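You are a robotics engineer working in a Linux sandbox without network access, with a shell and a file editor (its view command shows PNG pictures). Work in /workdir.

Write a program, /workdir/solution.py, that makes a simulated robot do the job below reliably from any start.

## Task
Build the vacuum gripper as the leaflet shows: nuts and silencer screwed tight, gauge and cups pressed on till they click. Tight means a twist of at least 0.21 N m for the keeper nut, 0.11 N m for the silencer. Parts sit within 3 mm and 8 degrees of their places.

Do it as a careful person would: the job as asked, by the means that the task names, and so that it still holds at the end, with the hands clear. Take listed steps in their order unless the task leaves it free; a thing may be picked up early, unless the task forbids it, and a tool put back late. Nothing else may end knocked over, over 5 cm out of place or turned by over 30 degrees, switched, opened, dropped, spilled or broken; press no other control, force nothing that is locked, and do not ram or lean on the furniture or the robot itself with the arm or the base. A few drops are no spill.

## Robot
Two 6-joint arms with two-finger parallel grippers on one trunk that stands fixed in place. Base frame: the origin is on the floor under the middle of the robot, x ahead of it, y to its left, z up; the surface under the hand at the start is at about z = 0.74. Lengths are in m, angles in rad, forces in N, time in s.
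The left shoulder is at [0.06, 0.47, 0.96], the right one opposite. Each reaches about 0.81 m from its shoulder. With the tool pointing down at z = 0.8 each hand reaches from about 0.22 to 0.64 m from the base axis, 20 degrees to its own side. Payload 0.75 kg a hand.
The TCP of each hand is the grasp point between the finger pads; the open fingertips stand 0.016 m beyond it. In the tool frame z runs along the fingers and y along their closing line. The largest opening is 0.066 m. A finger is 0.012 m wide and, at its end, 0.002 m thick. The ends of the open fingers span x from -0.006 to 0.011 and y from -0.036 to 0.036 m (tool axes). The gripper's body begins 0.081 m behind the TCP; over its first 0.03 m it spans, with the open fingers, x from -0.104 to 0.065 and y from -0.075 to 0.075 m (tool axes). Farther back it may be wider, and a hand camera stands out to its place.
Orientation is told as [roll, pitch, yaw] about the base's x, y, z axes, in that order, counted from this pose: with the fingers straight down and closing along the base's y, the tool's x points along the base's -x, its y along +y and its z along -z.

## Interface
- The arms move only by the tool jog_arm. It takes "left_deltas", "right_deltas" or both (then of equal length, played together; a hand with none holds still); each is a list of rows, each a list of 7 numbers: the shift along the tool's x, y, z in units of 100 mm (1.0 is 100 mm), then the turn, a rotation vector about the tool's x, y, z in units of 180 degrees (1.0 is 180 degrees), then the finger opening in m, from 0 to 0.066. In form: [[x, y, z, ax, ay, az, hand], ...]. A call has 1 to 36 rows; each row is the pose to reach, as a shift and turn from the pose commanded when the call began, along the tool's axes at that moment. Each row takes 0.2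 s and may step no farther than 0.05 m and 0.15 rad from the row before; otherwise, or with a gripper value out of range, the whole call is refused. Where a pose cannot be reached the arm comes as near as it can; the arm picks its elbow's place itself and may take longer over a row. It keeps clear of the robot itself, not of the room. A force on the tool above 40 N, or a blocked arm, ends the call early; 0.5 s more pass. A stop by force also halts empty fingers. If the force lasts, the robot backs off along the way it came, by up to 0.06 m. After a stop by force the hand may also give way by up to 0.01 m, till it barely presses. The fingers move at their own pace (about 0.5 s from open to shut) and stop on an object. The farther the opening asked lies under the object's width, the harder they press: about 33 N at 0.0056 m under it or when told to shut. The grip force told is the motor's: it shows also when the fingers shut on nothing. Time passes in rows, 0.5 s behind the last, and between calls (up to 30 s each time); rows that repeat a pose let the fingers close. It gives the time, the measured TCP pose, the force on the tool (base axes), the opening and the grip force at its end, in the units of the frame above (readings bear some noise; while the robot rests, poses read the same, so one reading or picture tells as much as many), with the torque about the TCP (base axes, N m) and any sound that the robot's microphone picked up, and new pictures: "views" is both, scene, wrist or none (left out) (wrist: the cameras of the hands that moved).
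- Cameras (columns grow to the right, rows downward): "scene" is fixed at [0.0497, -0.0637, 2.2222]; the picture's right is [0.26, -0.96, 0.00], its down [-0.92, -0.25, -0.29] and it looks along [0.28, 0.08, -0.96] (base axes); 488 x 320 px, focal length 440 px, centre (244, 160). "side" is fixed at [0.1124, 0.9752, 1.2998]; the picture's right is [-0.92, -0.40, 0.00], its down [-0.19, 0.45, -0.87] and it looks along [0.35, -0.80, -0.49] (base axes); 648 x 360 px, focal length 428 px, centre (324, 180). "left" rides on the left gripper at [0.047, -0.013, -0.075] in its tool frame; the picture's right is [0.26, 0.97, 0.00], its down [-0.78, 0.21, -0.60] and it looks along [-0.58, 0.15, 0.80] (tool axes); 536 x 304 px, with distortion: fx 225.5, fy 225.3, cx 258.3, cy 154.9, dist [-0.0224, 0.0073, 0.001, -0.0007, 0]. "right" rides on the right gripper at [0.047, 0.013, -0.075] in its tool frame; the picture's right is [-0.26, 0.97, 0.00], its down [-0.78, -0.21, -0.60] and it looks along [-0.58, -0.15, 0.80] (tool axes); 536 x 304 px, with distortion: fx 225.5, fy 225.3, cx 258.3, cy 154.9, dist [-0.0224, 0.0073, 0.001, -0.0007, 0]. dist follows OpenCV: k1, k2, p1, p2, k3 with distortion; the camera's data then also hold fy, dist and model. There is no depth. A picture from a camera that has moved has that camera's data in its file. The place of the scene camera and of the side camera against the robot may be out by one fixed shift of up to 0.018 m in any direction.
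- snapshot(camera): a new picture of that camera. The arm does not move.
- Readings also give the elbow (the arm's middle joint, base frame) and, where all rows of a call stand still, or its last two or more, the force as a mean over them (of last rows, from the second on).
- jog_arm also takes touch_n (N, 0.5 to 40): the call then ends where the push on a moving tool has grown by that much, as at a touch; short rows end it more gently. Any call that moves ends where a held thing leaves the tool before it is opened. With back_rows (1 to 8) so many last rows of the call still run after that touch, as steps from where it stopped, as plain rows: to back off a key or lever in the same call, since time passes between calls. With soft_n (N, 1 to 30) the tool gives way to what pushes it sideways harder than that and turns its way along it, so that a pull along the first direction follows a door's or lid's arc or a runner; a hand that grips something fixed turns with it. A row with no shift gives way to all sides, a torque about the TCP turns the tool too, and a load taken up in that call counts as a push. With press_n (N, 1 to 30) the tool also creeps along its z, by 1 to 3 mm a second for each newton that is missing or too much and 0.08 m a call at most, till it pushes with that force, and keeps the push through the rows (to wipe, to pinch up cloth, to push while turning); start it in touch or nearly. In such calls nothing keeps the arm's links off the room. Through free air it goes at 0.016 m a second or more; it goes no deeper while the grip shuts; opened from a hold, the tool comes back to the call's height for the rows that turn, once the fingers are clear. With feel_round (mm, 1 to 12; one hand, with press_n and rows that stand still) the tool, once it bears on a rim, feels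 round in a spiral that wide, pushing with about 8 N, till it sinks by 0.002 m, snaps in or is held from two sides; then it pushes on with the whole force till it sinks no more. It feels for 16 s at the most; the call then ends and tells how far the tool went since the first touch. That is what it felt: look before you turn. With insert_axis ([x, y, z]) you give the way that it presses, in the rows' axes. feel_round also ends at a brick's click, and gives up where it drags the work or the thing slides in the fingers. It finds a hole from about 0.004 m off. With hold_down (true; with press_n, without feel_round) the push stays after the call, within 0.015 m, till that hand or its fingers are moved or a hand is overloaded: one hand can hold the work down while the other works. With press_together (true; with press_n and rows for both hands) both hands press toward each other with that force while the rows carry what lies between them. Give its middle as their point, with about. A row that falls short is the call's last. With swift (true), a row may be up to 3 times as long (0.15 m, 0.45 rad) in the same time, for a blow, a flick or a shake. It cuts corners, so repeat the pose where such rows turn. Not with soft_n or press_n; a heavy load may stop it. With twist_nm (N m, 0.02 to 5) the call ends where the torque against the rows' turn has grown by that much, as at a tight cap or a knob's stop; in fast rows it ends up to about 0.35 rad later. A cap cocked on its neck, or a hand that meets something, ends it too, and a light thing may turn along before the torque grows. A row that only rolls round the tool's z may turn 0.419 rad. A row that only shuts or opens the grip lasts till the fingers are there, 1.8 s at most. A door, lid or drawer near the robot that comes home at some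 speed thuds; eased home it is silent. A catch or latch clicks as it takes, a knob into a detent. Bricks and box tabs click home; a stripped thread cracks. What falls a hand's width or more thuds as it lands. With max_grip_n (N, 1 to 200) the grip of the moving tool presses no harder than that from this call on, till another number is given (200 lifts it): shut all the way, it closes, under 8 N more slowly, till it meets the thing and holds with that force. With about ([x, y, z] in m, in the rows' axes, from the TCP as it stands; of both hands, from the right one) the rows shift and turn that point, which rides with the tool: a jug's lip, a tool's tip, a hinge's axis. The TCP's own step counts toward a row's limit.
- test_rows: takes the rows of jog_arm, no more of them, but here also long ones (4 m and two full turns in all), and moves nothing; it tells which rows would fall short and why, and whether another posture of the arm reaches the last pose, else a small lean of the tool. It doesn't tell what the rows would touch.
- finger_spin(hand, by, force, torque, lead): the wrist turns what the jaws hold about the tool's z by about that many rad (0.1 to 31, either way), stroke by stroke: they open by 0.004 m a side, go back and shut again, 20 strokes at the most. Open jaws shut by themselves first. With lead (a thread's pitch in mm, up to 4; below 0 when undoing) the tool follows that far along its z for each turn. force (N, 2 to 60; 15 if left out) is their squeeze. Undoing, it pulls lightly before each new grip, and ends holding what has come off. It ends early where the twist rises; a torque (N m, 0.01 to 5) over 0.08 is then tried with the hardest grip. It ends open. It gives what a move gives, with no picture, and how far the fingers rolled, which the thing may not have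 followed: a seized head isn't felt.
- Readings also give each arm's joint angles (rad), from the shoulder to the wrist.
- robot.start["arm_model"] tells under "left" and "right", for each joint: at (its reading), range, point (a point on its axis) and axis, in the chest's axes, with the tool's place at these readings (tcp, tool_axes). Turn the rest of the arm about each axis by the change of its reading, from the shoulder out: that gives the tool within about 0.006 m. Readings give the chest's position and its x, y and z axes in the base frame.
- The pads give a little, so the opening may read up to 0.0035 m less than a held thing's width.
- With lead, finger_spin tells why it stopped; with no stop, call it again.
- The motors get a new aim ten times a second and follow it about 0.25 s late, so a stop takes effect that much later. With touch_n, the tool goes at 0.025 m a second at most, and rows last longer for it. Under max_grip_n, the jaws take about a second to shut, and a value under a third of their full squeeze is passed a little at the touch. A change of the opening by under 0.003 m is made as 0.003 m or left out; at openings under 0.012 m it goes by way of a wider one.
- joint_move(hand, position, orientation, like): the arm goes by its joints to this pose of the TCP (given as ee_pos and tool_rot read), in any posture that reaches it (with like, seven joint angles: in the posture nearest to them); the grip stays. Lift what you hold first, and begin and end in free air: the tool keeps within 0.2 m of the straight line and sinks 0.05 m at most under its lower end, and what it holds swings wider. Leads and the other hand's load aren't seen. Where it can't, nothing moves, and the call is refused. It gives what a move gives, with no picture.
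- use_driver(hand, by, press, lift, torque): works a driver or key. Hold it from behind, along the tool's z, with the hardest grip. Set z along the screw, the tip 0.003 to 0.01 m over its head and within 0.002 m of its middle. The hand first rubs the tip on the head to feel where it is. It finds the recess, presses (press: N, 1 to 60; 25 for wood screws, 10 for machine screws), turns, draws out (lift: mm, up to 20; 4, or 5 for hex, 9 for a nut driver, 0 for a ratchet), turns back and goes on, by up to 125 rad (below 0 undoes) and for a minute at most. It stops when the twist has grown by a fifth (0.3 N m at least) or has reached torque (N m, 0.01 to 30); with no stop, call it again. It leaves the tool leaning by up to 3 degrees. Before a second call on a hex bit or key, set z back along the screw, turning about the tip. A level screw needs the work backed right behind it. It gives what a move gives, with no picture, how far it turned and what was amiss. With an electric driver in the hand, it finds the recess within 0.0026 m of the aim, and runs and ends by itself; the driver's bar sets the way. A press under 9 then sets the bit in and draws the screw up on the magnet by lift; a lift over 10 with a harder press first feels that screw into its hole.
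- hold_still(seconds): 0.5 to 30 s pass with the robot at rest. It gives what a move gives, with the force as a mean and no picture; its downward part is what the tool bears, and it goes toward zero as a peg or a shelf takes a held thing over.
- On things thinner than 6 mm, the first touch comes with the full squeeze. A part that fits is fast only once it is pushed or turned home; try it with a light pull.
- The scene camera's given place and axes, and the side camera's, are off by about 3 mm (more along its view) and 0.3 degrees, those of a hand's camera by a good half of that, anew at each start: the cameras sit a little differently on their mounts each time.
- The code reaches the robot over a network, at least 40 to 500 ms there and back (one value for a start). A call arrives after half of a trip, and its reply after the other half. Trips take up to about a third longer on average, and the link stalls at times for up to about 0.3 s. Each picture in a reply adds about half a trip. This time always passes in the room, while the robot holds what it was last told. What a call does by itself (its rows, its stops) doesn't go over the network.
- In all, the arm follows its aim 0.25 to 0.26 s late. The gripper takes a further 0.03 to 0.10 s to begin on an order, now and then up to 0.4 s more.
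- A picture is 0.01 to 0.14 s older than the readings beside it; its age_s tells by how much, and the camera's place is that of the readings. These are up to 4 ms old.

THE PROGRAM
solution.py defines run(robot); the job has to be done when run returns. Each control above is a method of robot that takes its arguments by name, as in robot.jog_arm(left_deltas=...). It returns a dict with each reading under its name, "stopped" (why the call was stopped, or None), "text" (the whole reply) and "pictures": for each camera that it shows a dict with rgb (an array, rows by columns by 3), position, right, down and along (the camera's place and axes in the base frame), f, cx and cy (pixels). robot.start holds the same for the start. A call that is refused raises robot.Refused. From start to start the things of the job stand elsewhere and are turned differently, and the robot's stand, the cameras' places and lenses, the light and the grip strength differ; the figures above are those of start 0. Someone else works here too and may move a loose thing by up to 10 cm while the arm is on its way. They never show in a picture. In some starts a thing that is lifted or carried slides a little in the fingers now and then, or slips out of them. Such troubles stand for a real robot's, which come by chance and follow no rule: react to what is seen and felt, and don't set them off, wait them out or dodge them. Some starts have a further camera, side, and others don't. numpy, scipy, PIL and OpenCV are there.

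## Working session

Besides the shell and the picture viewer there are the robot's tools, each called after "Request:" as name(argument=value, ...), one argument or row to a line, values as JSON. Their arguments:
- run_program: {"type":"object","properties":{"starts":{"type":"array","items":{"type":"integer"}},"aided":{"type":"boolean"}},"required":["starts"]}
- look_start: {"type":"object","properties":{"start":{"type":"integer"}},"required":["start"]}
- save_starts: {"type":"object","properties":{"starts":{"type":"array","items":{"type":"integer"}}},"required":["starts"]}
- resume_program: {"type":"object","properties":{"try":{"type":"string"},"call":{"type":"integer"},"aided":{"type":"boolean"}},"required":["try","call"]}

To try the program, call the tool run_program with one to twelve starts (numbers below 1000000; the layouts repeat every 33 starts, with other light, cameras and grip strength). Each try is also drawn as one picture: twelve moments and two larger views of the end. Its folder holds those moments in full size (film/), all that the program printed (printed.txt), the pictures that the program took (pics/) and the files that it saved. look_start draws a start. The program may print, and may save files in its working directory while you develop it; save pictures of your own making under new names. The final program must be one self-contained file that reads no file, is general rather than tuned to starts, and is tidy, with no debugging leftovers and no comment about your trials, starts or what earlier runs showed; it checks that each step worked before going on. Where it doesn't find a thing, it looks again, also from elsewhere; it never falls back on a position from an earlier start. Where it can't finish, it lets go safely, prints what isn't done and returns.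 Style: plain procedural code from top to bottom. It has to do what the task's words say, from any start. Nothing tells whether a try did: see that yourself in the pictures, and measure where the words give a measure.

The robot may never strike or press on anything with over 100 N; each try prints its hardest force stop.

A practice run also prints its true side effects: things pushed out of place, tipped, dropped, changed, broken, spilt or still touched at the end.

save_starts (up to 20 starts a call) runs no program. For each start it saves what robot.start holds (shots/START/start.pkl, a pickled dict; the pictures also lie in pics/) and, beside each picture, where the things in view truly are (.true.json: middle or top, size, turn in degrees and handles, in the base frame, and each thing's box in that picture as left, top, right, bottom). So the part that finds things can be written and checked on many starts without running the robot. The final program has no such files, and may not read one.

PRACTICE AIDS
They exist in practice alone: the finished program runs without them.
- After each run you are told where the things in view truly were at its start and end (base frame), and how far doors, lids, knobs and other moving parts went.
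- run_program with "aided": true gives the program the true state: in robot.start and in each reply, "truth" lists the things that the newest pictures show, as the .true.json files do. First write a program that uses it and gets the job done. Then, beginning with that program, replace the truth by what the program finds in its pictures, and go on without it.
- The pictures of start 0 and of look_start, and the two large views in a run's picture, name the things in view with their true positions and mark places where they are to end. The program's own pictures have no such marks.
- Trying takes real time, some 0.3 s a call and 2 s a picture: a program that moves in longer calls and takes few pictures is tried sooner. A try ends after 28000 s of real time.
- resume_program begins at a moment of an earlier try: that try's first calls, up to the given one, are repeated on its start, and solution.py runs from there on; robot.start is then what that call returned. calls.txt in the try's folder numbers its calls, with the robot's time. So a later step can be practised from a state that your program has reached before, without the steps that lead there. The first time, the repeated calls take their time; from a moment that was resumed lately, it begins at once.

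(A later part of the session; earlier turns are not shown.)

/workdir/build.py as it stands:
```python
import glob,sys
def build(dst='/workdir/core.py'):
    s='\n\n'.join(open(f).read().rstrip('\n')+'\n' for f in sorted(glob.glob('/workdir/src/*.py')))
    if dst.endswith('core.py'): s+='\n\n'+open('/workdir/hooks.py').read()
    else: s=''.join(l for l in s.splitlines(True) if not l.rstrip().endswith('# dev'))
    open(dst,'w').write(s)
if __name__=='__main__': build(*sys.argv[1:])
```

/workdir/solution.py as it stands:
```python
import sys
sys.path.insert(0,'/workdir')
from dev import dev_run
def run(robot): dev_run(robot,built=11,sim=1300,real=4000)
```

Request:
run_program(
  starts=[517,522,520,519],
  aided=true,
)

```text
start 517: the program ran to its end; ended at 643 s after 518 calls; force stops 2, the hardest at 42 N; side effects: none; picture: runs/039_start517/film.png
truly, at the start (base frame, m): bronze filter middle [0.471, 0.329, 0.755], turned 159.0 degrees; cup stem middle [0.407, 0.188, 0.765], turned 46.0 degrees; bronze filter middle [0.628, 0.188, 0.755], turned 108.0 degrees; cup stem middle [0.558, 0.055, 0.765], turned 22.0 degrees; bronze filter middle [0.568, 0.134, 0.755], turned -105.0 degrees; cup stem middle [0.308, -0.062, 0.765], turned -149.0 degrees; bronze filter middle [0.452, 0.285, 0.755], turned -40.0 degrees; cup stem middle [0.584, 0.234, 0.765], turned -4.0 degrees; keeper bar middle [0.34, -0.452, 0.745], turned 60.0 degrees; keeper bar middle [0.298, -0.281, 0.745], turned 34.0 degrees; ejector cartridge middle [0.317, 0.14, 0.756], turned 147.0 degrees; bellows cup middle [0.575, -0.064, 0.758], turned -24.0 degrees; bellows cup middle [0.58, -0.187, 0.758], turned -1.0 degrees; bellows cup middle [0.663, -0.509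, 0.758], turned 57.0 degrees; bellows cup middle [0.455, -0.333, 0.758], turned -59.0 degrees; keeper nut middle [0.459, -0.548, 0.75], turned 106.0 degrees
truly, at the end (base frame, m): bronze filter middle [0.395, 0.02, 0.787], turned 104.0 degrees; cup stem middle [0.395, 0.02, 0.811], turned 42.0 degrees; bronze filter middle [0.395, -0.12, 0.787], turned 89.0 degrees; cup stem middle [0.395, -0.12, 0.811], turned -1.0 degrees; bronze filter middle [0.475, 0.02, 0.787], turned -125.0 degrees; cup stem middle [0.475, -0.121, 0.811], turned -128.0 degrees; bronze filter middle [0.475, -0.12, 0.787], turned 158.0 degrees; cup stem middle [0.475, 0.02, 0.811], turned -26.0 degrees; keeper bar middle [0.476, -0.05, 0.795], turned -90.0 degrees; keeper bar middle [0.395, -0.049, 0.795], turned 90.0 degrees; ejector cartridge middle [0.435, -0.168, 0.788], turned -142.0 degrees; bellows cup middle [0.563, -0.5, 0.758], turned -158.0 degrees; bellows cup middle [0.58, -0.187, 0.758], turned -1.0 degrees; bellows cup middle [0.663, -0.509, 0.758], turned 57.0 degrees; bellows cup middle [0.455, -0.333, 0.758], turned -59.0 degrees; keeper nut middle [0.459, -0.548, 0.75], turned 106.0 degrees
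cut
built 11 sim 643 real 1153 calls 519

start 522: the program ran to its end; ended at 677 s after 534 calls; force stops 1, the hardest at 40 N; side effects: none; picture: runs/039_start522/film.png
truly, at the start (base frame, m): bronze filter middle [0.648, 0.316, 0.755], turned -153.0 degrees; cup stem middle [0.389, 0.491, 0.765], turned -165.0 degrees; bronze filter middle [0.711, 0.53, 0.755], turned 81.0 degrees; cup stem middle [0.453, 0.419, 0.765], turned -68.0 degrees; bronze filter middle [0.311, 0.142, 0.755], turned -12.0 degrees; cup stem middle [0.362, 0.241, 0.765], turned -116.0 degrees; bronze filter middle [0.263, 0.282, 0.755], turned -36.0 degrees; cup stem middle [0.694, 0.354, 0.765], turned 62.0 degrees; keeper bar middle [0.345, 0.008, 0.745], turned -74.0 degrees; keeper bar middle [0.37, -0.385, 0.745], turned 8.0 degrees; ejector cartridge middle [0.612, 0.213, 0.756], turned 84.0 degrees; bellows cup middle [0.439, -0.199, 0.758], turned 90.0 degrees; bellows cup middle [0.494, -0.282, 0.758], turned -172.0 degrees; bellows cup middle [0.507, -0.383, 0.758], turned 167.0 degrees; bellows cup middle [0.655, -0.23, 0.758], turned 4.0 degrees; keeper nut middle [0.411, -0.138, 0.75], turned 79.0 degrees
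truly, at the end (base frame, m): bronze filter middle [0.525, 0.03, 0.787], turned 167.0 degrees; cup stem middle [0.445, 0.17, 0.811], turned 156.0 degrees; bronze filter middle [0.445, 0.03, 0.787], turned 58.0 degrees; cup stem middle [0.525, 0.17, 0.811], turned -91.0 degrees; bronze filter middle [0.525, 0.17, 0.787], turned 5.0 degrees; cup stem middle [0.445, 0.03, 0.811], turned 180.0 degrees; bronze filter middle [0.445, 0.17, 0.787], turned -52.0 degrees; cup stem middle [0.525, 0.03, 0.811], turned 40.0 degrees; keeper bar middle [0.525, 0.099, 0.795], turned -90.0 degrees; keeper bar middle [0.445, 0.1, 0.795], turned 90.0 degrees; ejector cartridge middle [0.485, -0.018, 0.788], turned 40.0 degrees; bellows cup middle [0.439, -0.199, 0.758], turned 90.0 degrees; bellows cup middle [0.494, -0.282, 0.758], turned -172.0 degrees; bellows cup middle [0.507, -0.383, 0.758], turned 167.0 degrees; bellows cup middle [0.655, -0.23, 0.758], turned 4.0 degrees; keeper nut middle [0.411, -0.138, 0.75], turned 79.0 degrees
Trying again: the bar slipped.
Trying again: the bar slipped.
cut
built 11 sim 677 real 1092 calls 535

start 520: the program ran to its end; ended at 738 s after 558 calls; force stops 0; side effects: none; picture: runs/039_start520/film.png
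truly, at the start (base frame, m): bronze filter middle [0.623, 0.103, 0.755], turned 155.0 degrees; cup stem middle [0.468, 0.213, 0.765], turned 101.0 degrees; bronze filter middle [0.415, 0.197, 0.755], turned -109.0 degrees; cup stem middle [0.508, 0.27, 0.765], turned -69.0 degrees; bronze filter middle [0.664, 0.395, 0.755], turned -58.0 degrees; cup stem middle [0.309, -0.003, 0.765], turned -144.0 degrees; bronze filter middle [0.636, -0.101, 0.755], turned -7.0 degrees; cup stem middle [0.353, 0.395, 0.765], turned -122.0 degrees; keeper bar middle [0.455, -0.374, 0.745], turned -107.0 degrees; keeper bar middle [0.316, -0.335, 0.745], turned -78.0 degrees; ejector cartridge middle [0.278, 0.078, 0.756], turned 107.0 degrees; bellows cup middle [0.764, -0.298, 0.758], turned 130.0 degrees; bellows cup middle [0.557, -0.223, 0.758], turned 75.0 degrees; bellows cup middle [0.471, -0.198, 0.758], turned -59.0 degrees; bellows cup middle [0.285, -0.077, 0.758], turned 174.0 degrees; keeper nut middle [0.632, -0.278, 0.75], turned 108.0 degrees
truly, at the end (base frame, m): bronze filter middle [0.445, -0.07, 0.787], turned 134.0 degrees; cup stem middle [0.445, -0.069, 0.811], turned 159.0 degrees; bronze filter middle [0.445, 0.07, 0.787], turned -78.0 degrees; cup stem middle [0.444, 0.07, 0.811], turned -82.0 degrees; bronze filter middle [0.525, 0.07, 0.787], turned -94.0 degrees; cup stem middle [0.525, 0.07, 0.811], turned -104.0 degrees; bronze filter middle [0.525, -0.07, 0.787], turned 22.0 degrees; cup stem middle [0.525, -0.07, 0.811], turned 91.0 degrees; keeper bar middle [0.524, 0.0, 0.795], turned 90.0 degrees; keeper bar middle [0.445, 0.001, 0.795], turned 90.0 degrees; ejector cartridge middle [0.485, -0.118, 0.788], turned 56.0 degrees; bellows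 cup middle [0.764, -0.298, 0.758], turned 130.0 degrees; bellows cup middle [0.557, -0.223, 0.758], turned 75.0 degrees; bellows cup middle [0.471, -0.198, 0.758], turned -59.0 degrees; bellows cup middle [0.285, -0.077, 0.758], turned 174.0 degrees; keeper nut middle [0.632, -0.278, 0.75], turned 108.0 degrees
Trying again: the bar does not go into its place.
cut
built 11 sim 738 real 1276 calls 559

start 519: the program ran to its end; ended at 802 s after 508 calls; force stops 0; side effects: none; picture: runs/039_start519/film.png
truly, at the start (base frame, m): bronze filter middle [0.431, 0.261, 0.755], turned 125.0 degrees; cup stem middle [0.334, 0.293, 0.765], turned 50.0 degrees; bronze filter middle [0.315, 0.03, 0.755], turned 138.0 degrees; cup stem middle [0.49, 0.436, 0.765], turned 68.0 degrees; bronze filter middle [0.297, 0.237, 0.755], turned -115.0 degrees; cup stem middle [0.666, 0.447, 0.765], turned 86.0 degrees; bronze filter middle [0.456, 0.295, 0.755], turned -6.0 degrees; cup stem middle [0.409, 0.419, 0.765], turned -16.0 degrees; keeper bar middle [0.402, -0.224, 0.745], turned -92.0 degrees; keeper bar middle [0.32, -0.182, 0.745], turned -73.0 degrees; ejector cartridge middle [0.395, 0.05, 0.756], turned -36.0 degrees; bellows cup middle [0.649, -0.309, 0.758], turned -70.0 degrees; bellows cup middle [0.518, -0.191, 0.758], turned 78.0 degrees; bellows cup middle [0.594, -0.17, 0.758], turned 30.0 degrees; bellows cup middle [0.6, -0.042, 0.758], turned -150.0 degrees; keeper nut middle [0.489, -0.258, 0.75], turned -13.0 degrees
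truly, at the end (base frame, m): bronze filter middle [0.445, -0.02, 0.787], turned 163.0 degrees; cup stem middle [0.445, -0.019, 0.811], turned -88.0 degrees; bronze filter middle [0.525, 0.12, 0.787], turned 161.0 degrees; cup stem middle [0.525, -0.019, 0.811], turned 157.0 degrees; bronze filter middle [0.445, 0.12, 0.787], turned -122.0 degrees; cup stem middle [0.526, 0.121, 0.811], turned 64.0 degrees; bronze filter middle [0.525, -0.02, 0.787], turned 74.0 degrees; cup stem middle [0.445, 0.12, 0.811], turned -40.0 degrees; keeper bar middle [0.445, 0.051, 0.795], turned 90.0 degrees; keeper bar middle [0.525, 0.051, 0.795], turned -90.0 degrees; ejector cartridge middle [0.485, -0.067, 0.788], turned -118.0 degrees; bellows cup middle [0.649, -0.309, 0.758], turned -70.0 degrees; bellows cup middle [0.518, -0.191, 0.758], turned 78.0 degrees; bellows cup middle [0.594, -0.17, 0.758], turned 30.0 degrees; bellows cup middle [0.626, -0.493, 0.758], turned 109.0 degrees; keeper nut middle [0.489, -0.258, 0.75], turned -13.0 degrees
cut
built 11 sim 802 real 1299 calls 509
```

```bash
cd /workdir; for s in 517 522 520 519; do echo == $s; grep "TIP\|NOT IN\|TROUBLE\|SEATED bar\|STOP\|DROPPED\| TOP " runs/039_start$s/notes.txt | cut -c1-120; done; grep -B8 -A6 "TROUBLE the bar slipped" runs/039_start522/notes.txt | grep -v scene | cut -c1-170
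```

```text
== 517
 154/188 #95 TOP -0.3 False
 218/272 #150 TOP 0.2 False
 273/356 #199 STOP stopped in row 1 (left hand): the force on the tool passed its limit at 40 N (the readings are from a
 273/356 #199 TOP 0.5 False
 336/463 #263 STOP stopped in row 1 (left hand): the force on the tool passed its limit at 42 N (the readings are from a
 336/463 #263 TOP 0.7 False
 389/553 #316 TOP 1.2 False
 582/918 #456 TIP 7.0 h 29.3
 596/1001 #473 SEATED bar [0.6 -1.4 0.8] TRUE [476 -50] foot 790.0 tilt 0 yaw -90.0
 629/1061 #502 TIP 3.0 h 30.4
 643/1153 #519 SEATED bar [-0.1 -0.4 0.8] TRUE [395 -49] foot 790.0 tilt 0 yaw 90.0
== 522
 117/131 #76 STOP stopped in row 1 (left hand): the force on the tool passed its limit at 40 N (the readings are from af
 117/131 #76 TOP 0.1 False
 186/224 #137 TOP 1.0 False
 238/303 #189 TOP 1.3 False
 300/401 #251 TOP 0.1 False
 360/496 #307 TOP 0.8 False
 553/869 #464 TIP 8.0 h 27.9
 562/926 #475 SEATED bar [-0 0.3 0.2] TRUE [525 99] foot 790.0 tilt 0 yaw -90.0
 618/1007 #505 STOP stopped in row 1 (left hand): the held thing left the tool; the commanded pose is now the measured o
 618/1007 #505 TROUBLE the bar slipped
 619/1008 #506 DROPPED [317.9 1.1 768.3]
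 655/1060 #527 STOP stopped in row 2 (left hand): the held thing left the tool; the commanded pose is now the measured o
 655/1060 #527 TROUBLE the bar slipped
 656/1061 #528 DROPPED [449.3 102.4 839.3]
== 520
 131/147 #82 TOP 1.1 False
 201/238 #139 TOP 0.3 False
 274/343 #202 TOP -0.2 False
 338/433 #254 TOP 0.3 False
 406/551 #319 TOP -0.3 False
 605/923 #458 TIP 1.0 h 27.4
 615/985 #469 NOT IN
 617/994 #470 TROUBLE the bar does not go into its place
 679/1095 #510 TIP 1.0 h 28.1
 690/1148 #523 SEATED bar [-0.7 -0.7 0.3] TRUE [524 0] foot 790.0 tilt 0 yaw 90.0
 723/1200 #542 TIP 39.0 h 31.0
 726/1223 #546 TIP 3.0 h 24.0
 738/1276 #559 SEATED bar [0.4 -0.8 1.1] TRUE [445 1] foot 790.0 tilt 0 yaw 90.0
== 519
 206/224 #105 TOP -1.8 False
 284/326 #159 TOP -0.9 False
 361/438 #216 TOP 0.7 False
 422/534 #265 TOP -0.1 False
 498/670 #324 TOP 0.9 False
 721/1052 #455 TIP 0.0 h 30.4
 738/1140 #470 SEATED bar [-0.2 1 -0.4] TRUE [525 51] foot 790.0 tilt 0 yaw -90.0
 788/1223 #497 TIP 5.0 h 25.5
 802/1299 #509 SEATED bar [-0.3 -0.3 0.2] TRUE [445 51] foot 790.0 tilt 0 yaw 90.0
 610/996 #497 approach bar miss [-1.8 0 -15.2] turn 7.0 off [-0.6 0.5 -0.7]
 612/998 #499   part bar m0.92 n149 s1 c0.69 up1.00
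 612/998 #499 approach bar miss [0.2 -0.4 -1.3] turn 10.0 off [0 0.8 -0.3]
 614/1001 #501   part bar m0.92 n150 s1 c0.69 up1.00
 614/1001 #501 approach bar miss [0.4 0.1 0.7] turn 7.0 off [-0.8 0.7 -0.6]
 615/1002 #502 closed 35.4
 616/1005 #504   held m0.21 n31 s2 | m0.82 n119 s13 | SLID [1.4 -0.6 8.6][-1 23 0]
 618/1007 #505 STOP stopped in row 1 (left hand): the held thing left the tool; the commanded pose is now the measured one
 618/1007 #505 TROUBLE the bar slipped
 619/1008 #506 DROPPED [317.9 1.1 768.3]
 627/1016 #509 stem score 0.68
 627/1016 #509 stem score 0.67
--
 646/1043 #520 offer m0.86 n109 s1 miss [-2 2.4 -63.4] turn [-23 5 13] TRUE [446 97] foot 850.0 tilt 2 yaw 89.0
 648/1046 #522   held m0.90 n131 s0 | m0.90 n131 s0 |  [-0 0.1 0.1][1 -1 1]
 648/1047 #522 offer m0.83 n131 s2 miss [0.9 -0.5 -62.1] turn [-5 -3 2] TRUE [444 99] foot 851.0 tilt 1 yaw 90.0
 650/1051 #524   held m0.90 n131 s0 | m0.90 n131 s0 |  [0 -0 0.1][0 0 -0]
 650/1051 #524 offer m0.79 n152 s0 miss [0.6 -0.4 -43.2] turn [18 20 4] TRUE [444 100] foot 831.0 tilt 1 yaw 90.0
 652/1055 #526   held m0.88 n129 s0 | m0.89 n131 s1 |  [0.1 -0.1 -0.2][-0 1 -1]
 652/1055 #526 offer m0.79 n159 s1 miss [0.4 -0.5 -39.8] turn [22 26 2] TRUE [444 100] foot 827.0 tilt 2 yaw 90.0
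 655/1060 #527 STOP stopped in row 2 (left hand): the held thing left the tool; the commanded pose is now the measured one
 655/1060 #527 TROUBLE the bar slipped
 656/1061 #528 DROPPED [449.3 102.4 839.3]
 659/1071 #531   part bar m0.86 n126 s0 c0.82 up1.00
```

```bash
cd /workdir; python build.py solution.py; cp solution.py final_e.py; rm -rf src_e; cp -r src src_e; grep -n "say(\|# dev\|show(\|truth\|open(" solution.py; python -m pyflakes solution.py 2>&1 | head; python -c "import ast;ast.parse(open('solution.py').read())"; awk 'length>140' solution.py | wc -l; diff final_d.py solution.py | grep -c '^[<>]'; (timeout 500 python fake.py 020 99 2>&1 | tail -3) & (timeout 500 python fake.py 020 109 0.04 3 2>&1 | tail -3); wait
```

```text
python3.13: No module named pyflakes
0
53
Trying again: the left arm met something.
The vacuum gripper is built.
built 19 sim 1527 real 49 calls 974
The nut is down and as tight as the fingers can turn it.
The vacuum gripper is built.
built 19 sim 1487 real 56 calls 933
```

Request:
run_program(
  starts=[524,525,526,527,528,529,530,531,532,533,534,535],
)

```text
start 524: the program ran to its end; ended at 1607 s after 987 calls; force stops 0; side effects: none; picture: runs/040_start524/film.png
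truly, at the start (base frame, m): bronze filter middle [0.616, 0.178, 0.755], turned 159.0 degrees; cup stem middle [0.436, 0.484, 0.765], turned 122.0 degrees; bronze filter middle [0.599, 0.242, 0.755], turned -140.0 degrees; cup stem middle [0.321, 0.35, 0.765], turned -64.0 degrees; bronze filter middle [0.313, 0.096, 0.755], turned -160.0 degrees; cup stem middle [0.447, 0.354, 0.765], turned 157.0 degrees; bronze filter middle [0.284, 0.417, 0.755], turned -126.0 degrees; cup stem middle [0.413, 0.423, 0.765], turned 68.0 degrees; keeper bar middle [0.401, -0.199, 0.745], turned -94.0 degrees; keeper bar middle [0.288, -0.159, 0.745], turned -87.0 degrees; ejector cartridge middle [0.613, 0.285, 0.756], turned 131.0 degrees; bellows cup middle [0.691, -0.362, 0.758], turned 151.0 degrees; bellows cup middle [0.304, 0.0, 0.758], turned 109.0 degrees; bellows cup middle [0.643, -0.231, 0.758], turned 67.0 degrees; bellows cup middle [0.505, -0.39, 0.758], turned 67.0 degrees; keeper nut middle [0.546, -0.279, 0.75], turned -166.0 degrees
truly, at the end (base frame, m): bronze filter middle [0.525, 0.03, 0.787], turned 144.0 degrees; cup stem middle [0.525, 0.03, 0.811], turned -173.0 degrees; bronze filter middle [0.445, 0.03, 0.787], turned 170.0 degrees; cup stem middle [0.445, 0.03, 0.811], turned 11.0 degrees; bronze filter middle [0.525, 0.17, 0.787], turned -136.0 degrees; cup stem middle [0.525, 0.17, 0.811], turned 139.0 degrees; bronze filter middle [0.445, 0.17, 0.787], turned -161.0 degrees; cup stem middle [0.445, 0.17, 0.811], turned 38.0 degrees; keeper bar middle [0.445, 0.101, 0.795], turned 90.0 degrees; keeper bar middle [0.525, 0.1, 0.795], turned -90.0 degrees; ejector cartridge middle [0.485, -0.018, 0.788], turned 120.0 degrees; bellows cup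 middle [0.525, 0.03, 0.844], turned 148.0 degrees; bellows cup middle [0.445, 0.17, 0.844], turned -175.0 degrees; bellows cup middle [0.445, 0.03, 0.844], turned 97.0 degrees; bellows cup middle [0.525, 0.17, 0.844], turned 147.0 degrees; keeper nut middle [0.445, 0.1, 0.81], turned -91.0 degrees
Trying again: the cup slipped.
The vacuum gripper is built.

start 525: the program ran to its end; ended at 1687 s after 1100 calls; force stops 0; side effects: none; picture: runs/040_start525/film.png
truly, at the start (base frame, m): bronze filter middle [0.469, 0.326, 0.755], turned -13.0 degrees; cup stem middle [0.621, 0.312, 0.765], turned -173.0 degrees; bronze filter middle [0.372, 0.429, 0.755], turned 98.0 degrees; cup stem middle [0.419, 0.356, 0.765], turned 79.0 degrees; bronze filter middle [0.39, 0.481, 0.755], turned 116.0 degrees; cup stem middle [0.476, 0.471, 0.765], turned -31.0 degrees; bronze filter middle [0.47, 0.412, 0.755], turned 48.0 degrees; cup stem middle [0.359, 0.04, 0.765], turned -159.0 degrees; keeper bar middle [0.341, -0.205, 0.745], turned 36.0 degrees; keeper bar middle [0.279, 0.019, 0.745], turned -93.0 degrees; ejector cartridge middle [0.632, 0.484, 0.756], turned 132.0 degrees; bellows cup middle [0.579, -0.116, 0.758], turned -6.0 degrees; bellows cup middle [0.653, -0.379, 0.758], turned 33.0 degrees; bellows cup middle [0.592, 0.04, 0.758], turned 14.0 degrees; bellows cup middle [0.65, -0.192, 0.758], turned -93.0 degrees; keeper nut middle [0.498, -0.283, 0.75], turned -134.0 degrees
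truly, at the end (base frame, m): bronze filter middle [0.525, 0.17, 0.787], turned -27.0 degrees; cup stem middle [0.525, 0.03, 0.811], turned 141.0 degrees; bronze filter middle [0.445, 0.031, 0.787], turned -14.0 degrees; cup stem middle [0.445, 0.171, 0.811], turned 62.0 degrees; bronze filter middle [0.445, 0.171, 0.787], turned 44.0 degrees; cup stem middle [0.525, 0.17, 0.811], turned -67.0 degrees; bronze filter middle [0.525, 0.03, 0.787], turned -104.0 degrees; cup stem middle [0.445, 0.03, 0.811], turned -175.0 degrees; keeper bar middle [0.445, 0.1, 0.795], turned 90.0 degrees; keeper bar middle [0.525, 0.1, 0.795], turned -90.0 degrees; ejector cartridge middle [0.485, -0.017, 0.788], turned 61.0 degrees; bellows cup middle [0.445, 0.03, 0.844], turned -8.0 degrees; bellows cup middle [0.445, 0.171, 0.844], turned 108.0 degrees; bellows cup middle [0.525, 0.17, 0.844], turned 120.0 degrees; bellows cup middle [0.525, 0.03, 0.844], turned -101.0 degrees; keeper nut middle [0.445, 0.1, 0.81], turned 94.0 degrees
Trying again: the fingers did not close on the gauge.
The vacuum gripper is built.

start 526: the program ran to its end; ended at 1616 s after 938 calls; force stops 0; side effects: none; picture: runs/040_start526/film.png
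truly, at the start (base frame, m): bronze filter middle [0.345, 0.361, 0.755], turned 117.0 degrees; cup stem middle [0.246, 0.355, 0.765], turned 174.0 degrees; bronze filter middle [0.457, 0.249, 0.755], turned -144.0 degrees; cup stem middle [0.553, 0.007, 0.765], turned 167.0 degrees; bronze filter middle [0.619, 0.393, 0.755], turned -86.0 degrees; cup stem middle [0.362, 0.415, 0.765], turned -164.0 degrees; bronze filter middle [0.381, 0.338, 0.755], turned 15.0 degrees; cup stem middle [0.337, 0.49, 0.765], turned -11.0 degrees; keeper bar middle [0.45, -0.43, 0.745], turned 95.0 degrees; keeper bar middle [0.249, -0.282, 0.745], turned -80.0 degrees; ejector cartridge middle [0.289, 0.059, 0.756], turned 80.0 degrees; bellows cup middle [0.594, -0.293, 0.758], turned -127.0 degrees; bellows cup middle [0.491, -0.273, 0.758], turned 169.0 degrees; bellows cup middle [0.339, -0.227, 0.758], turned -87.0 degrees; bellows cup middle [0.261, -0.044, 0.758], turned -90.0 degrees; keeper nut middle [0.604, -0.377, 0.75], turned -166.0 degrees
truly, at the end (base frame, m): bronze filter middle [0.395, -0.02, 0.787], turned -7.0 degrees; cup stem middle [0.396, 0.12, 0.811], turned 131.0 degrees; bronze filter middle [0.395, 0.12, 0.787], turned -102.0 degrees; cup stem middle [0.395, -0.021, 0.811], turned 135.0 degrees; bronze filter middle [0.475, -0.021, 0.787], turned -99.0 degrees; cup stem middle [0.475, 0.119, 0.811], turned 166.0 degrees; bronze filter middle [0.475, 0.12, 0.787], turned 7.0 degrees; cup stem middle [0.474, -0.021, 0.811], turned 176.0 degrees; keeper bar middle [0.475, 0.049, 0.795], turned -91.0 degrees; keeper bar middle [0.395, 0.05, 0.795], turned -90.0 degrees; ejector cartridge middle [0.435, -0.068, 0.788], turned 60.0 degrees; bellows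 cup middle [0.474, -0.021, 0.844], turned -99.0 degrees; bellows cup middle [0.396, 0.12, 0.844], turned -47.0 degrees; bellows cup middle [0.395, -0.021, 0.844], turned -84.0 degrees; bellows cup middle [0.475, 0.119, 0.844], turned -141.0 degrees; keeper nut middle [0.475, 0.05, 0.81], turned 131.0 degrees
Trying again: the nut is not as it was seen.
The vacuum gripper is built.

start 527: the program ran to its end; ended at 1799 s after 1106 calls; force stops 0; side effects: none; picture: runs/040_start527/film.png
truly, at the start (base frame, m): bronze filter middle [0.373, 0.082, 0.755], turned 108.0 degrees; cup stem middle [0.355, 0.014, 0.765], turned 24.0 degrees; bronze filter middle [0.33, 0.259, 0.755], turned -116.0 degrees; cup stem middle [0.448, 0.241, 0.765], turned 31.0 degrees; bronze filter middle [0.506, 0.31, 0.755], turned 64.0 degrees; cup stem middle [0.636, 0.178, 0.765], turned -89.0 degrees; bronze filter middle [0.414, 0.177, 0.755], turned -116.0 degrees; cup stem middle [0.63, 0.093, 0.765], turned 84.0 degrees; keeper bar middle [0.447, -0.275, 0.745], turned -85.0 degrees; keeper bar middle [0.348, -0.295, 0.745], turned 86.0 degrees; ejector cartridge middle [0.291, 0.079, 0.756], turned 146.0 degrees; bellows cup middle [0.331, -0.127, 0.758], turned 25.0 degrees; bellows cup middle [0.547, -0.248, 0.758], turned -9.0 degrees; bellows cup middle [0.615, 0.023, 0.758], turned -63.0 degrees; bellows cup middle [0.686, -0.364, 0.758], turned 139.0 degrees; keeper nut middle [0.308, -0.457, 0.75], turned 102.0 degrees
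truly, at the end (base frame, m): bronze filter middle [0.525, -0.07, 0.787], turned 108.0 degrees; cup stem middle [0.525, 0.07, 0.811], turned 19.0 degrees; bronze filter middle [0.445, 0.07, 0.787], turned -145.0 degrees; cup stem middle [0.525, -0.07, 0.811], turned 143.0 degrees; bronze filter middle [0.525, 0.07, 0.787], turned 79.0 degrees; cup stem middle [0.445, 0.07, 0.811], turned -132.0 degrees; bronze filter middle [0.445, -0.07, 0.787], turned -120.0 degrees; cup stem middle [0.445, -0.07, 0.811], turned 73.0 degrees; keeper bar middle [0.525, 0.0, 0.795], turned 90.0 degrees; keeper bar middle [0.445, 0.0, 0.795], turned -90.0 degrees; ejector cartridge middle [0.485, -0.118, 0.788], turned 98.0 degrees; bellows cup middle [0.525, 0.07, 0.844], turned 50.0 degrees; bellows cup middle [0.445, -0.07, 0.844], turned 13.0 degrees; bellows cup middle [0.445, 0.07, 0.844], turned 75.0 degrees; bellows cup middle [0.525, -0.07, 0.844], turned 167.0 degrees; keeper nut middle [0.445, 0.0, 0.81], turned -80.0 degrees
Trying again: the bar slipped.
Trying again: the bar is not as it was seen.
The vacuum gripper is built.

start 528: the program ran to its end; ended at 1845 s after 1126 calls; force stops 1, the hardest at 42 N; side effects: none; picture: runs/040_start528/film.png
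truly, at the start (base frame, m): bronze filter middle [0.628, 0.326, 0.755], turned 137.0 degrees; cup stem middle [0.276, 0.515, 0.765], turned -95.0 degrees; cup stem middle [0.57, 0.592, 0.765], turned 141.0 degrees; bronze filter middle [0.332, 0.14, 0.755], turned -10.0 degrees; cup stem middle [0.392, 0.415, 0.765], turned -36.0 degrees; bronze filter middle [0.456, 0.509, 0.755], turned -3.0 degrees; cup stem middle [0.319, 0.08, 0.765], turned 104.0 degrees; keeper bar middle [0.418, -0.158, 0.745], turned 83.0 degrees; keeper bar middle [0.315, -0.249, 0.745], turned 85.0 degrees; ejector cartridge middle [0.497, 0.405, 0.756], turned 8.0 degrees; bellows cup middle [0.6, 0.092, 0.758], turned -62.0 degrees; bellows cup middle [0.667, -0.318, 0.758], turned 82.0 degrees; bellows cup middle [0.38, -0.397, 0.758], turned 1.0 degrees; bellows cup middle [0.527, -0.261, 0.758], turned -42.0 degrees; keeper nut middle [0.508, -0.102, 0.75], turned 4.0 degrees; keeper nut middle [0.444, -0.29, 0.75], turned 174.0 degrees
truly, at the end (base frame, m): bronze filter middle [0.525, 0.031, 0.787], turned 99.0 degrees; cup stem middle [0.445, 0.031, 0.811], turned 97.0 degrees; cup stem middle [0.524, 0.17, 0.811], turned 93.0 degrees; cup stem middle [0.445, 0.17, 0.811], turned -65.0 degrees; bronze filter middle [0.524, 0.17, 0.787], turned -40.0 degrees; cup stem middle [0.524, 0.031, 0.811], turned 7.0 degrees; keeper bar middle [0.445, 0.101, 0.795], turned 90.0 degrees; keeper bar middle [0.524, 0.101, 0.795], turned 90.0 degrees; ejector cartridge middle [0.485, -0.018, 0.788], turned -144.0 degrees; bellows cup middle [0.524, 0.17, 0.844], turned -101.0 degrees; bellows cup middle [0.524, 0.031, 0.844], turned 85.0 degrees; bellows cup middle [0.445, 0.031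, 0.844], turned 154.0 degrees; bellows cup middle [0.445, 0.17, 0.844], turned 19.0 degrees; keeper nut middle [0.445, 0.1, 0.81], turned -79.0 degrees; keeper nut middle [0.525, 0.1, 0.81], turned -80.0 degrees; silencer middle [0.485, -0.018, 0.805], turned -158.0 degrees
Trying again: the fingers did not close on the gauge.
Trying again: the cup slipped.
The vacuum gripper is built.

start 529: the program ran to its end; ended at 1876 s after 1014 calls; force stops 0; side effects: none; picture: runs/040_start529/film.png
truly, at the start (base frame, m): bronze filter middle [0.319, 0.22, 0.755], turned 148.0 degrees; cup stem middle [0.354, 0.341, 0.765], turned -22.0 degrees; bronze filter middle [0.678, 0.617, 0.755], turned 139.0 degrees; cup stem middle [0.441, 0.469, 0.765], turned -8.0 degrees; bronze filter middle [0.499, 0.524, 0.755], turned -117.0 degrees; cup stem middle [0.733, 0.423, 0.765], turned -91.0 degrees; bronze filter middle [0.27, 0.338, 0.755], turned -120.0 degrees; cup stem middle [0.621, 0.241, 0.765], turned 7.0 degrees; keeper bar middle [0.511, -0.138, 0.745], turned -121.0 degrees; keeper bar middle [0.352, -0.061, 0.745], turned 104.0 degrees; ejector cartridge middle [0.377, 0.527, 0.756], turned -149.0 degrees; bellows cup middle [0.722, -0.254, 0.758], turned 141.0 degrees; bellows cup middle [0.625, -0.294, 0.758], turned 120.0 degrees; bellows cup middle [0.631, -0.153, 0.758], turned -135.0 degrees; bellows cup middle [0.308, 0.122, 0.758], turned -23.0 degrees; keeper nut middle [0.606, -0.022, 0.75], turned -14.0 degrees
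truly, at the end (base frame, m): bronze filter middle [0.445, 0.22, 0.787], turned 159.0 degrees; cup stem middle [0.524, 0.22, 0.811], turned -25.0 degrees; bronze filter middle [0.525, 0.08, 0.787], turned 85.0 degrees; cup stem middle [0.444, 0.22, 0.811], turned -50.0 degrees; bronze filter middle [0.525, 0.22, 0.787], turned -151.0 degrees; cup stem middle [0.445, 0.08, 0.811], turned 180.0 degrees; bronze filter middle [0.445, 0.08, 0.787], turned -133.0 degrees; cup stem middle [0.524, 0.08, 0.811], turned 31.0 degrees; keeper bar middle [0.445, 0.149, 0.795], turned -90.0 degrees; keeper bar middle [0.525, 0.149, 0.795], turned 90.0 degrees; ejector cartridge middle [0.485, 0.032, 0.788], turned 124.0 degrees; bellows cup middle [0.445, 0.08, 0.844], turned 169.0 degrees; bellows cup middle [0.444, 0.22, 0.844], turned -166.0 degrees; bellows cup middle [0.524, 0.08, 0.844], turned -74.0 degrees; bellows cup middle [0.524, 0.22, 0.844], turned 3.0 degrees; keeper nut middle [0.445, 0.15, 0.81], turned -175.0 degrees
Trying again: the bar is not as it was seen.
Trying again: the silencer is held up over its place.
The vacuum gripper is built.

start 530: the program ran to its end; ended at 1801 s after 993 calls; force stops 2, the hardest at 40 N; side effects: none; picture: runs/040_start530/film.png
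truly, at the start (base frame, m): bronze filter middle [0.344, 0.341, 0.755], turned 86.0 degrees; cup stem middle [0.544, 0.448, 0.765], turned 99.0 degrees; bronze filter middle [0.275, 0.047, 0.755], turned -132.0 degrees; cup stem middle [0.653, 0.315, 0.765], turned -152.0 degrees; bronze filter middle [0.277, 0.276, 0.755], turned -132.0 degrees; cup stem middle [0.744, 0.342, 0.765], turned 153.0 degrees; bronze filter middle [0.53, 0.24, 0.755], turned -37.0 degrees; cup stem middle [0.328, 0.164, 0.765], turned 63.0 degrees; keeper bar middle [0.418, -0.321, 0.745], turned -81.0 degrees; keeper bar middle [0.303, -0.187, 0.745], turned -93.0 degrees; ejector cartridge middle [0.643, 0.235, 0.756], turned 21.0 degrees; bellows cup middle [0.375, -0.129, 0.758], turned 159.0 degrees; bellows cup middle [0.6, -0.142, 0.758], turned -116.0 degrees; bellows cup middle [0.563, -0.245, 0.758], turned -112.0 degrees; bellows cup middle [0.397, -0.487, 0.758], turned 148.0 degrees; keeper nut middle [0.6, -0.342, 0.75], turned -111.0 degrees
truly, at the end (base frame, m): bronze filter middle [0.445, 0.069, 0.787], turned 23.0 degrees; cup stem middle [0.445, 0.07, 0.811], turned 94.0 degrees; bronze filter middle [0.525, 0.069, 0.787], turned -78.0 degrees; cup stem middle [0.525, 0.069, 0.811], turned -180.0 degrees; bronze filter middle [0.525, -0.07, 0.787], turned -34.0 degrees; cup stem middle [0.445, -0.07, 0.811], turned 119.0 degrees; bronze filter middle [0.445, -0.071, 0.787], turned -109.0 degrees; cup stem middle [0.524, -0.07, 0.811], turned 57.0 degrees; keeper bar middle [0.524, 0.0, 0.795], turned 90.0 degrees; keeper bar middle [0.445, 0.0, 0.795], turned -90.0 degrees; ejector cartridge middle [0.485, -0.118, 0.788], turned -20.0 degrees; bellows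 cup middle [0.445, 0.07, 0.844], turned -141.0 degrees; bellows cup middle [0.445, -0.07, 0.844], turned -95.0 degrees; bellows cup middle [0.524, -0.07, 0.844], turned -105.0 degrees; bellows cup middle [0.525, 0.069, 0.844], turned -40.0 degrees; keeper nut middle [0.525, 0.0, 0.81], turned -47.0 degrees
Trying again: the cartridge is not as it was seen.
The vacuum gripper is built.

start 531: the program ran to its end; ended at 1584 s after 1085 calls; force stops 0; side effects: none; picture: runs/040_start531/film.png
truly, at the start (base frame, m): bronze filter middle [0.461, 0.355, 0.755], turned -146.0 degrees; cup stem middle [0.687, 0.413, 0.765], turned -70.0 degrees; bronze filter middle [0.678, 0.461, 0.755], turned -126.0 degrees; cup stem middle [0.28, 0.391, 0.765], turned -41.0 degrees; bronze filter middle [0.597, 0.077, 0.755], turned -81.0 degrees; cup stem middle [0.437, 0.443, 0.765], turned -169.0 degrees; bronze filter middle [0.457, 0.505, 0.755], turned 49.0 degrees; cup stem middle [0.336, 0.103, 0.765], turned -155.0 degrees; keeper bar middle [0.36, -0.496, 0.745], turned 179.0 degrees; keeper bar middle [0.309, -0.186, 0.745], turned -106.0 degrees; ejector cartridge middle [0.423, 0.198, 0.756], turned -33.0 degrees; bellows cup middle [0.694, -0.202, 0.758], turned 9.0 degrees; bellows cup middle [0.464, -0.371, 0.758], turned 25.0 degrees; bellows cup middle [0.434, -0.234, 0.758], turned 104.0 degrees; bellows cup middle [0.581, -0.249, 0.758], turned 116.0 degrees; keeper nut middle [0.46, -0.301, 0.75], turned 14.0 degrees
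truly, at the end (base frame, m): bronze filter middle [0.525, 0.07, 0.787], turned -121.0 degrees; cup stem middle [0.525, 0.069, 0.811], turned -107.0 degrees; bronze filter middle [0.445, 0.069, 0.787], turned -146.0 degrees; cup stem middle [0.445, -0.07, 0.811], turned 45.0 degrees; bronze filter middle [0.445, -0.07, 0.787], turned -134.0 degrees; cup stem middle [0.444, 0.07, 0.811], turned 150.0 degrees; cup stem middle [0.524, -0.071, 0.811], turned -178.0 degrees; keeper bar middle [0.444, 0.0, 0.795], turned -90.0 degrees; keeper bar middle [0.524, -0.001, 0.795], turned -90.0 degrees; ejector cartridge middle [0.485, -0.118, 0.788], turned -38.0 degrees; bellows cup middle [0.445, -0.07, 0.844], turned -8.0 degrees; bellows cup middle [0.525, 0.069, 0.844], turned -168.0 degrees; bellows cup middle [0.444, 0.07, 0.844], turned -4.0 degrees; bellows cup middle [0.524, -0.071, 0.844], turned 134.0 degrees; keeper nut middle [0.445, 0.0, 0.81], turned -6.0 degrees; keeper nut middle [0.525, 0.0, 0.81], turned 2.0 degrees
Trying again: the bar does not go into its place.
The vacuum gripper is built.

start 532: the program ran to its end; ended at 1805 s after 983 calls; force stops 12, the hardest at 51 N; side effects: none; picture: runs/040_start532/film.png
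truly, at the start (base frame, m): bronze filter middle [0.374, 0.07, 0.755], turned 49.0 degrees; cup stem middle [0.45, 0.368, 0.765], turned -172.0 degrees; cup stem middle [0.51, 0.449, 0.765], turned -121.0 degrees; bronze filter middle [0.331, 0.186, 0.755], turned 26.0 degrees; cup stem middle [0.609, -0.005, 0.765], turned 114.0 degrees; bronze filter middle [0.282, 0.147, 0.755], turned 94.0 degrees; cup stem middle [0.293, 0.075, 0.765], turned -118.0 degrees; keeper bar middle [0.435, -0.431, 0.745], turned 116.0 degrees; keeper bar middle [0.339, -0.349, 0.745], turned 94.0 degrees; ejector cartridge middle [0.413, 0.233, 0.756], turned -60.0 degrees; bellows cup middle [0.494, -0.271, 0.758], turned 166.0 degrees; bellows cup middle [0.667, -0.378, 0.758], turned 129.0 degrees; bellows cup middle [0.603, -0.095, 0.758], turned 57.0 degrees; bellows cup middle [0.304, -0.101, 0.758], turned 1.0 degrees; keeper nut middle [0.587, -0.309, 0.75], turned 5.0 degrees; keeper nut middle [0.555, -0.432, 0.75], turned 141.0 degrees
truly, at the end (base frame, m): bronze filter middle [0.445, -0.122, 0.796], turned 57.0 degrees; cup stem middle [0.445, 0.019, 0.815], turned 146.0 degrees; cup stem middle [0.445, -0.121, 0.82], turned 72.0 degrees; bronze filter middle [0.445, 0.018, 0.792], turned 29.0 degrees; cup stem middle [0.525, -0.121, 0.818], turned -72.0 degrees; bronze filter middle [0.525, -0.122, 0.794], turned 73.0 degrees; cup stem middle [0.525, 0.018, 0.814], turned -57.0 degrees; keeper bar middle [0.525, -0.052, 0.8], turned 90.0 degrees; keeper bar middle [0.445, -0.051, 0.801], turned -90.0 degrees; ejector cartridge middle [0.484, -0.17, 0.797], turned 49.0 degrees; bellows cup middle [0.483, -0.341, 0.758], turned 159.0 degrees; bellows cup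 middle [0.667, -0.378, 0.758], turned 129.0 degrees; bellows cup middle [0.564, -0.503, 0.758], turned -41.0 degrees; bellows cup middle [0.304, -0.101, 0.758], turned 1.0 degrees; keeper nut middle [0.525, -0.052, 0.815], turned 41.0 degrees; keeper nut middle [0.445, -0.051, 0.817], turned 171.0 degrees
Trying again: the right arm met something.
Trying again: the right arm met something.
Trying again: the right arm met something.
Trying again: the right arm met something.
Trying again: the right arm met something.
Trying again: the right arm met something.
Trying again: the right arm met something.
Trying again: the right arm met something.
Trying again: the right arm met something.
Trying again: the right arm met something.
Trying again: the silencer slipped.
Trying again: no silencer is found that can be taken.
Trying again: the silencer is not as it was seen.
Trying again: no silencer is found that can be taken.
Trying again: no silencer is found that can be taken.
Trying again: no silencer is found that can be taken.
Trying again: no silencer is found that can be taken.
Not fitted: silencer, cup, cup, cup, cup.

start 533: the program ran to its end; ended at 1570 s after 1009 calls; force stops 0; side effects: none; picture: runs/040_start533/film.png
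truly, at the start (base frame, m): bronze filter middle [0.513, 0.328, 0.755], turned -50.0 degrees; cup stem middle [0.351, 0.121, 0.765], turned -102.0 degrees; bronze filter middle [0.405, 0.353, 0.755], turned -59.0 degrees; cup stem middle [0.601, 0.007, 0.765], turned -33.0 degrees; bronze filter middle [0.471, 0.279, 0.755], turned -87.0 degrees; cup stem middle [0.33, 0.346, 0.765], turned -76.0 degrees; bronze filter middle [0.619, 0.507, 0.755], turned 11.0 degrees; cup stem middle [0.654, 0.283, 0.765], turned 109.0 degrees; keeper bar middle [0.445, -0.402, 0.745], turned 83.0 degrees; keeper bar middle [0.324, -0.114, 0.745], turned 89.0 degrees; ejector cartridge middle [0.466, 0.365, 0.756], turned -111.0 degrees; bellows cup middle [0.471, -0.244, 0.758], turned -134.0 degrees; bellows cup middle [0.608, -0.147, 0.758], turned 144.0 degrees; bellows cup middle [0.654, -0.462, 0.758], turned 77.0 degrees; bellows cup middle [0.663, -0.256, 0.758], turned -36.0 degrees; keeper nut middle [0.29, -0.314, 0.75], turned -131.0 degrees
truly, at the end (base frame, m): bronze filter middle [0.445, 0.07, 0.787], turned -79.0 degrees; cup stem middle [0.525, -0.07, 0.811], turned -125.0 degrees; bronze filter middle [0.445, -0.07, 0.787], turned 34.0 degrees; cup stem middle [0.445, 0.07, 0.811], turned 113.0 degrees; bronze filter middle [0.525, -0.071, 0.787], turned 119.0 degrees; cup stem middle [0.445, -0.07, 0.811], turned 21.0 degrees; bronze filter middle [0.525, 0.069, 0.787], turned -33.0 degrees; cup stem middle [0.524, 0.07, 0.811], turned 86.0 degrees; keeper bar middle [0.445, 0.0, 0.795], turned -90.0 degrees; keeper bar middle [0.525, 0.0, 0.795], turned 90.0 degrees; ejector cartridge middle [0.485, -0.119, 0.788], turned -30.0 degrees; bellows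 cup middle [0.524, 0.07, 0.844], turned 136.0 degrees; bellows cup middle [0.445, -0.07, 0.844], turned 160.0 degrees; bellows cup middle [0.525, -0.07, 0.844], turned 102.0 degrees; bellows cup middle [0.445, 0.07, 0.844], turned 19.0 degrees; keeper nut middle [0.445, 0.0, 0.81], turned -40.0 degrees
The vacuum gripper is built.

start 534: the program ran to its end; ended at 1834 s after 947 calls; force stops 0; side effects: none; picture: runs/040_start534/film.png
truly, at the start (base frame, m): bronze filter middle [0.68, 0.358, 0.755], turned -83.0 degrees; cup stem middle [0.504, 0.265, 0.765], turned -76.0 degrees; bronze filter middle [0.321, 0.297, 0.755], turned 30.0 degrees; cup stem middle [0.347, 0.382, 0.765], turned -67.0 degrees; bronze filter middle [0.342, 0.249, 0.755], turned 58.0 degrees; cup stem middle [0.311, 0.053, 0.765], turned 49.0 degrees; bronze filter middle [0.441, 0.234, 0.755], turned 40.0 degrees; cup stem middle [0.69, 0.265, 0.765], turned -74.0 degrees; keeper bar middle [0.329, -0.382, 0.745], turned -90.0 degrees; keeper bar middle [0.359, -0.13, 0.745], turned 94.0 degrees; ejector cartridge middle [0.376, 0.054, 0.756], turned -66.0 degrees; bellows cup middle [0.398, -0.346, 0.758], turned -109.0 degrees; bellows cup middle [0.437, -0.484, 0.758], turned 25.0 degrees; bellows cup middle [0.545, -0.213, 0.758], turned 166.0 degrees; bellows cup middle [0.623, -0.304, 0.758], turned -51.0 degrees; keeper nut middle [0.445, -0.23, 0.75], turned 140.0 degrees
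truly, at the end (base frame, m): bronze filter middle [0.525, 0.069, 0.787], turned -116.0 degrees; cup stem middle [0.445, 0.07, 0.811], turned -45.0 degrees; bronze filter middle [0.445, -0.071, 0.787], turned -111.0 degrees; cup stem middle [0.524, -0.07, 0.811], turned 6.0 degrees; bronze filter middle [0.524, -0.071, 0.787], turned -76.0 degrees; cup stem middle [0.525, 0.07, 0.811], turned 25.0 degrees; bronze filter middle [0.445, 0.069, 0.787], turned 29.0 degrees; cup stem middle [0.445, -0.07, 0.811], turned -59.0 degrees; keeper bar middle [0.525, 0.001, 0.795], turned -90.0 degrees; keeper bar middle [0.445, 0.0, 0.795], turned -90.0 degrees; ejector cartridge middle [0.485, -0.118, 0.788], turned -55.0 degrees; bellows cup middle [0.445, -0.07, 0.844], turned -23.0 degrees; bellows cup middle [0.525, 0.07, 0.844], turned -148.0 degrees; bellows cup middle [0.445, 0.07, 0.844], turned 112.0 degrees; bellows cup middle [0.524, -0.07, 0.844], turned -26.0 degrees; keeper nut middle [0.445, 0.0, 0.81], turned 128.0 degrees
Trying again: the stem is not as it was seen.
Trying again: the cup slipped.
The vacuum gripper is built.

start 535: the program ran to its end; ended at 1752 s after 1034 calls; force stops 1, the hardest at 40 N; side effects: none; picture: runs/040_start535/film.png
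truly, at the start (base frame, m): bronze filter middle [0.425, 0.214, 0.755], turned -103.0 degrees; cup stem middle [0.483, 0.535, 0.765], turned -99.0 degrees; bronze filter middle [0.676, 0.516, 0.755], turned -27.0 degrees; cup stem middle [0.545, 0.277, 0.765], turned 67.0 degrees; bronze filter middle [0.677, 0.341, 0.755], turned 14.0 degrees; cup stem middle [0.487, 0.422, 0.765], turned -155.0 degrees; bronze filter middle [0.648, 0.108, 0.755], turned -104.0 degrees; cup stem middle [0.335, 0.326, 0.765], turned 158.0 degrees; keeper bar middle [0.443, -0.35, 0.745], turned -88.0 degrees; keeper bar middle [0.34, -0.342, 0.745], turned 95.0 degrees; ejector cartridge middle [0.679, 0.168, 0.756], turned 63.0 degrees; bellows cup middle [0.558, -0.446, 0.758], turned -75.0 degrees; bellows cup middle [0.574, -0.303, 0.758], turned 165.0 degrees; bellows cup middle [0.388, -0.103, 0.758], turned -81.0 degrees; bellows cup middle [0.628, -0.19, 0.758], turned 70.0 degrees; keeper nut middle [0.503, -0.198, 0.75], turned 159.0 degrees
truly, at the end (base frame, m): bronze filter middle [0.495, 0.12, 0.787], turned -138.0 degrees; cup stem middle [0.574, -0.02, 0.811], turned -10.0 degrees; bronze filter middle [0.575, 0.12, 0.787], turned -67.0 degrees; cup stem middle [0.575, 0.12, 0.811], turned 86.0 degrees; bronze filter middle [0.575, -0.02, 0.787], turned -57.0 degrees; cup stem middle [0.495, 0.12, 0.811], turned -178.0 degrees; bronze filter middle [0.494, -0.02, 0.787], turned -123.0 degrees; cup stem middle [0.494, -0.02, 0.811], turned -104.0 degrees; keeper bar middle [0.575, 0.049, 0.795], turned -90.0 degrees; keeper bar middle [0.494, 0.05, 0.795], turned -90.0 degrees; ejector cartridge middle [0.535, -0.068, 0.788], turned 60.0 degrees; bellows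 cup middle [0.574, -0.02, 0.844], turned -147.0 degrees; bellows cup middle [0.495, 0.12, 0.844], turned 120.0 degrees; bellows cup middle [0.575, 0.12, 0.844], turned -55.0 degrees; bellows cup middle [0.494, -0.02, 0.844], turned 90.0 degrees; keeper nut middle [0.575, 0.05, 0.81], turned -148.0 degrees
Trying again: the fingers did not close on the gauge.
The vacuum gripper is built.
```

```bash
cd /workdir; ls runs/040_start532/film; python - <<'E'
import glob,re
F=sorted(glob.glob('/workdir/runs/040_start532/pics/*.png'),key=lambda f:int(re.search(r'pics/(\d+)',f)[1]))
L=[l.split() for l in open('/workdir/runs/040_start532/calls.txt')]
S=[l for l in L if l[3]=='snapshot'];F=F[4:]
print(len(S),len(F))
print(' '.join('%s@%s:%s'%(re.search(r'pics/(\d+_.)',f)[1],l[0],l[1][:-2]) for f,l in list(zip(F,S)) if int(l[0])>740))
E
```

```text
00_0s.png
01_58s.png
02_150s.png
03_229s.png
04_355s.png
05_544s.png
06_769s.png
07_947s.png
08_1172s.png
09_1427s.png
10_1750s.png
11_1805s.png
284 284
796_r@741:1257 801_r@746:1278 807_r@751:1303 812_r@756:1325 817_r@761:1349 823_r@766:1374 828_r@771:1398 833_r@776:1409 839_r@782:1416 843_s@786:1427 845_l@788:1432 847_l@790:1435 849_l@792:1438 851_l@794:1440 854_l@797:1444 856_l@799:1449 858_l@801:1452 860_l@803:1454 862_l@805:1457 864_l@807:1459 877_l@820:1474 880_s@823:1483 882_l@825:1495 884_l@827:1498 886_l@829:1500 888_l@831:1502 890_l@833:1505 893_l@836:1509 895_l@838:1515 900_l@843:1522 903_r@846:1538 905_r@848:1541 907_r@850:1544 909_r@852:1546 912_r@855:1550 914_r@857:1557 916_r@859:1560 919_r@861:1562 921_r@863:1564 923_r@865:1566 932_r@874:1585 934_r@876:1587 938_r@880:1593 941_r@883:1597 944_r@886:1600 947_r@889:1604 950_r@892:1608 953_r@895:1611 956_r@898:1615 959_r@901:1619 962_r@904:1623 965_r@907:1627 970_s@912:1637 972_r@914:1644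 974_r@916:1649 976_r@918:1656 979_s@921:1664 981_r@923:1671 983_r@925:1678 986_s@928:1687 988_r@930:1695 990_r@932:1701 992_r@934:1707 994_r@936:1711 996_r@938:1719 998_r@940:1721 1000_r@942:1724 1002_r@944:1726 1005_r@947:1730 1007_r@949:1736 1012_r@954:1742 1015_s@957:1750 1016_s@958:1752 1017_s@959:1754 1019_r@961:1761 1021_r@963:1767 1023_r@965:1775 1025_r@967:1778 1027_r@969:1781 1029_r@971:1783 1032_r@974:1787 1034_r@976:1790 1039_r@981:1797
```

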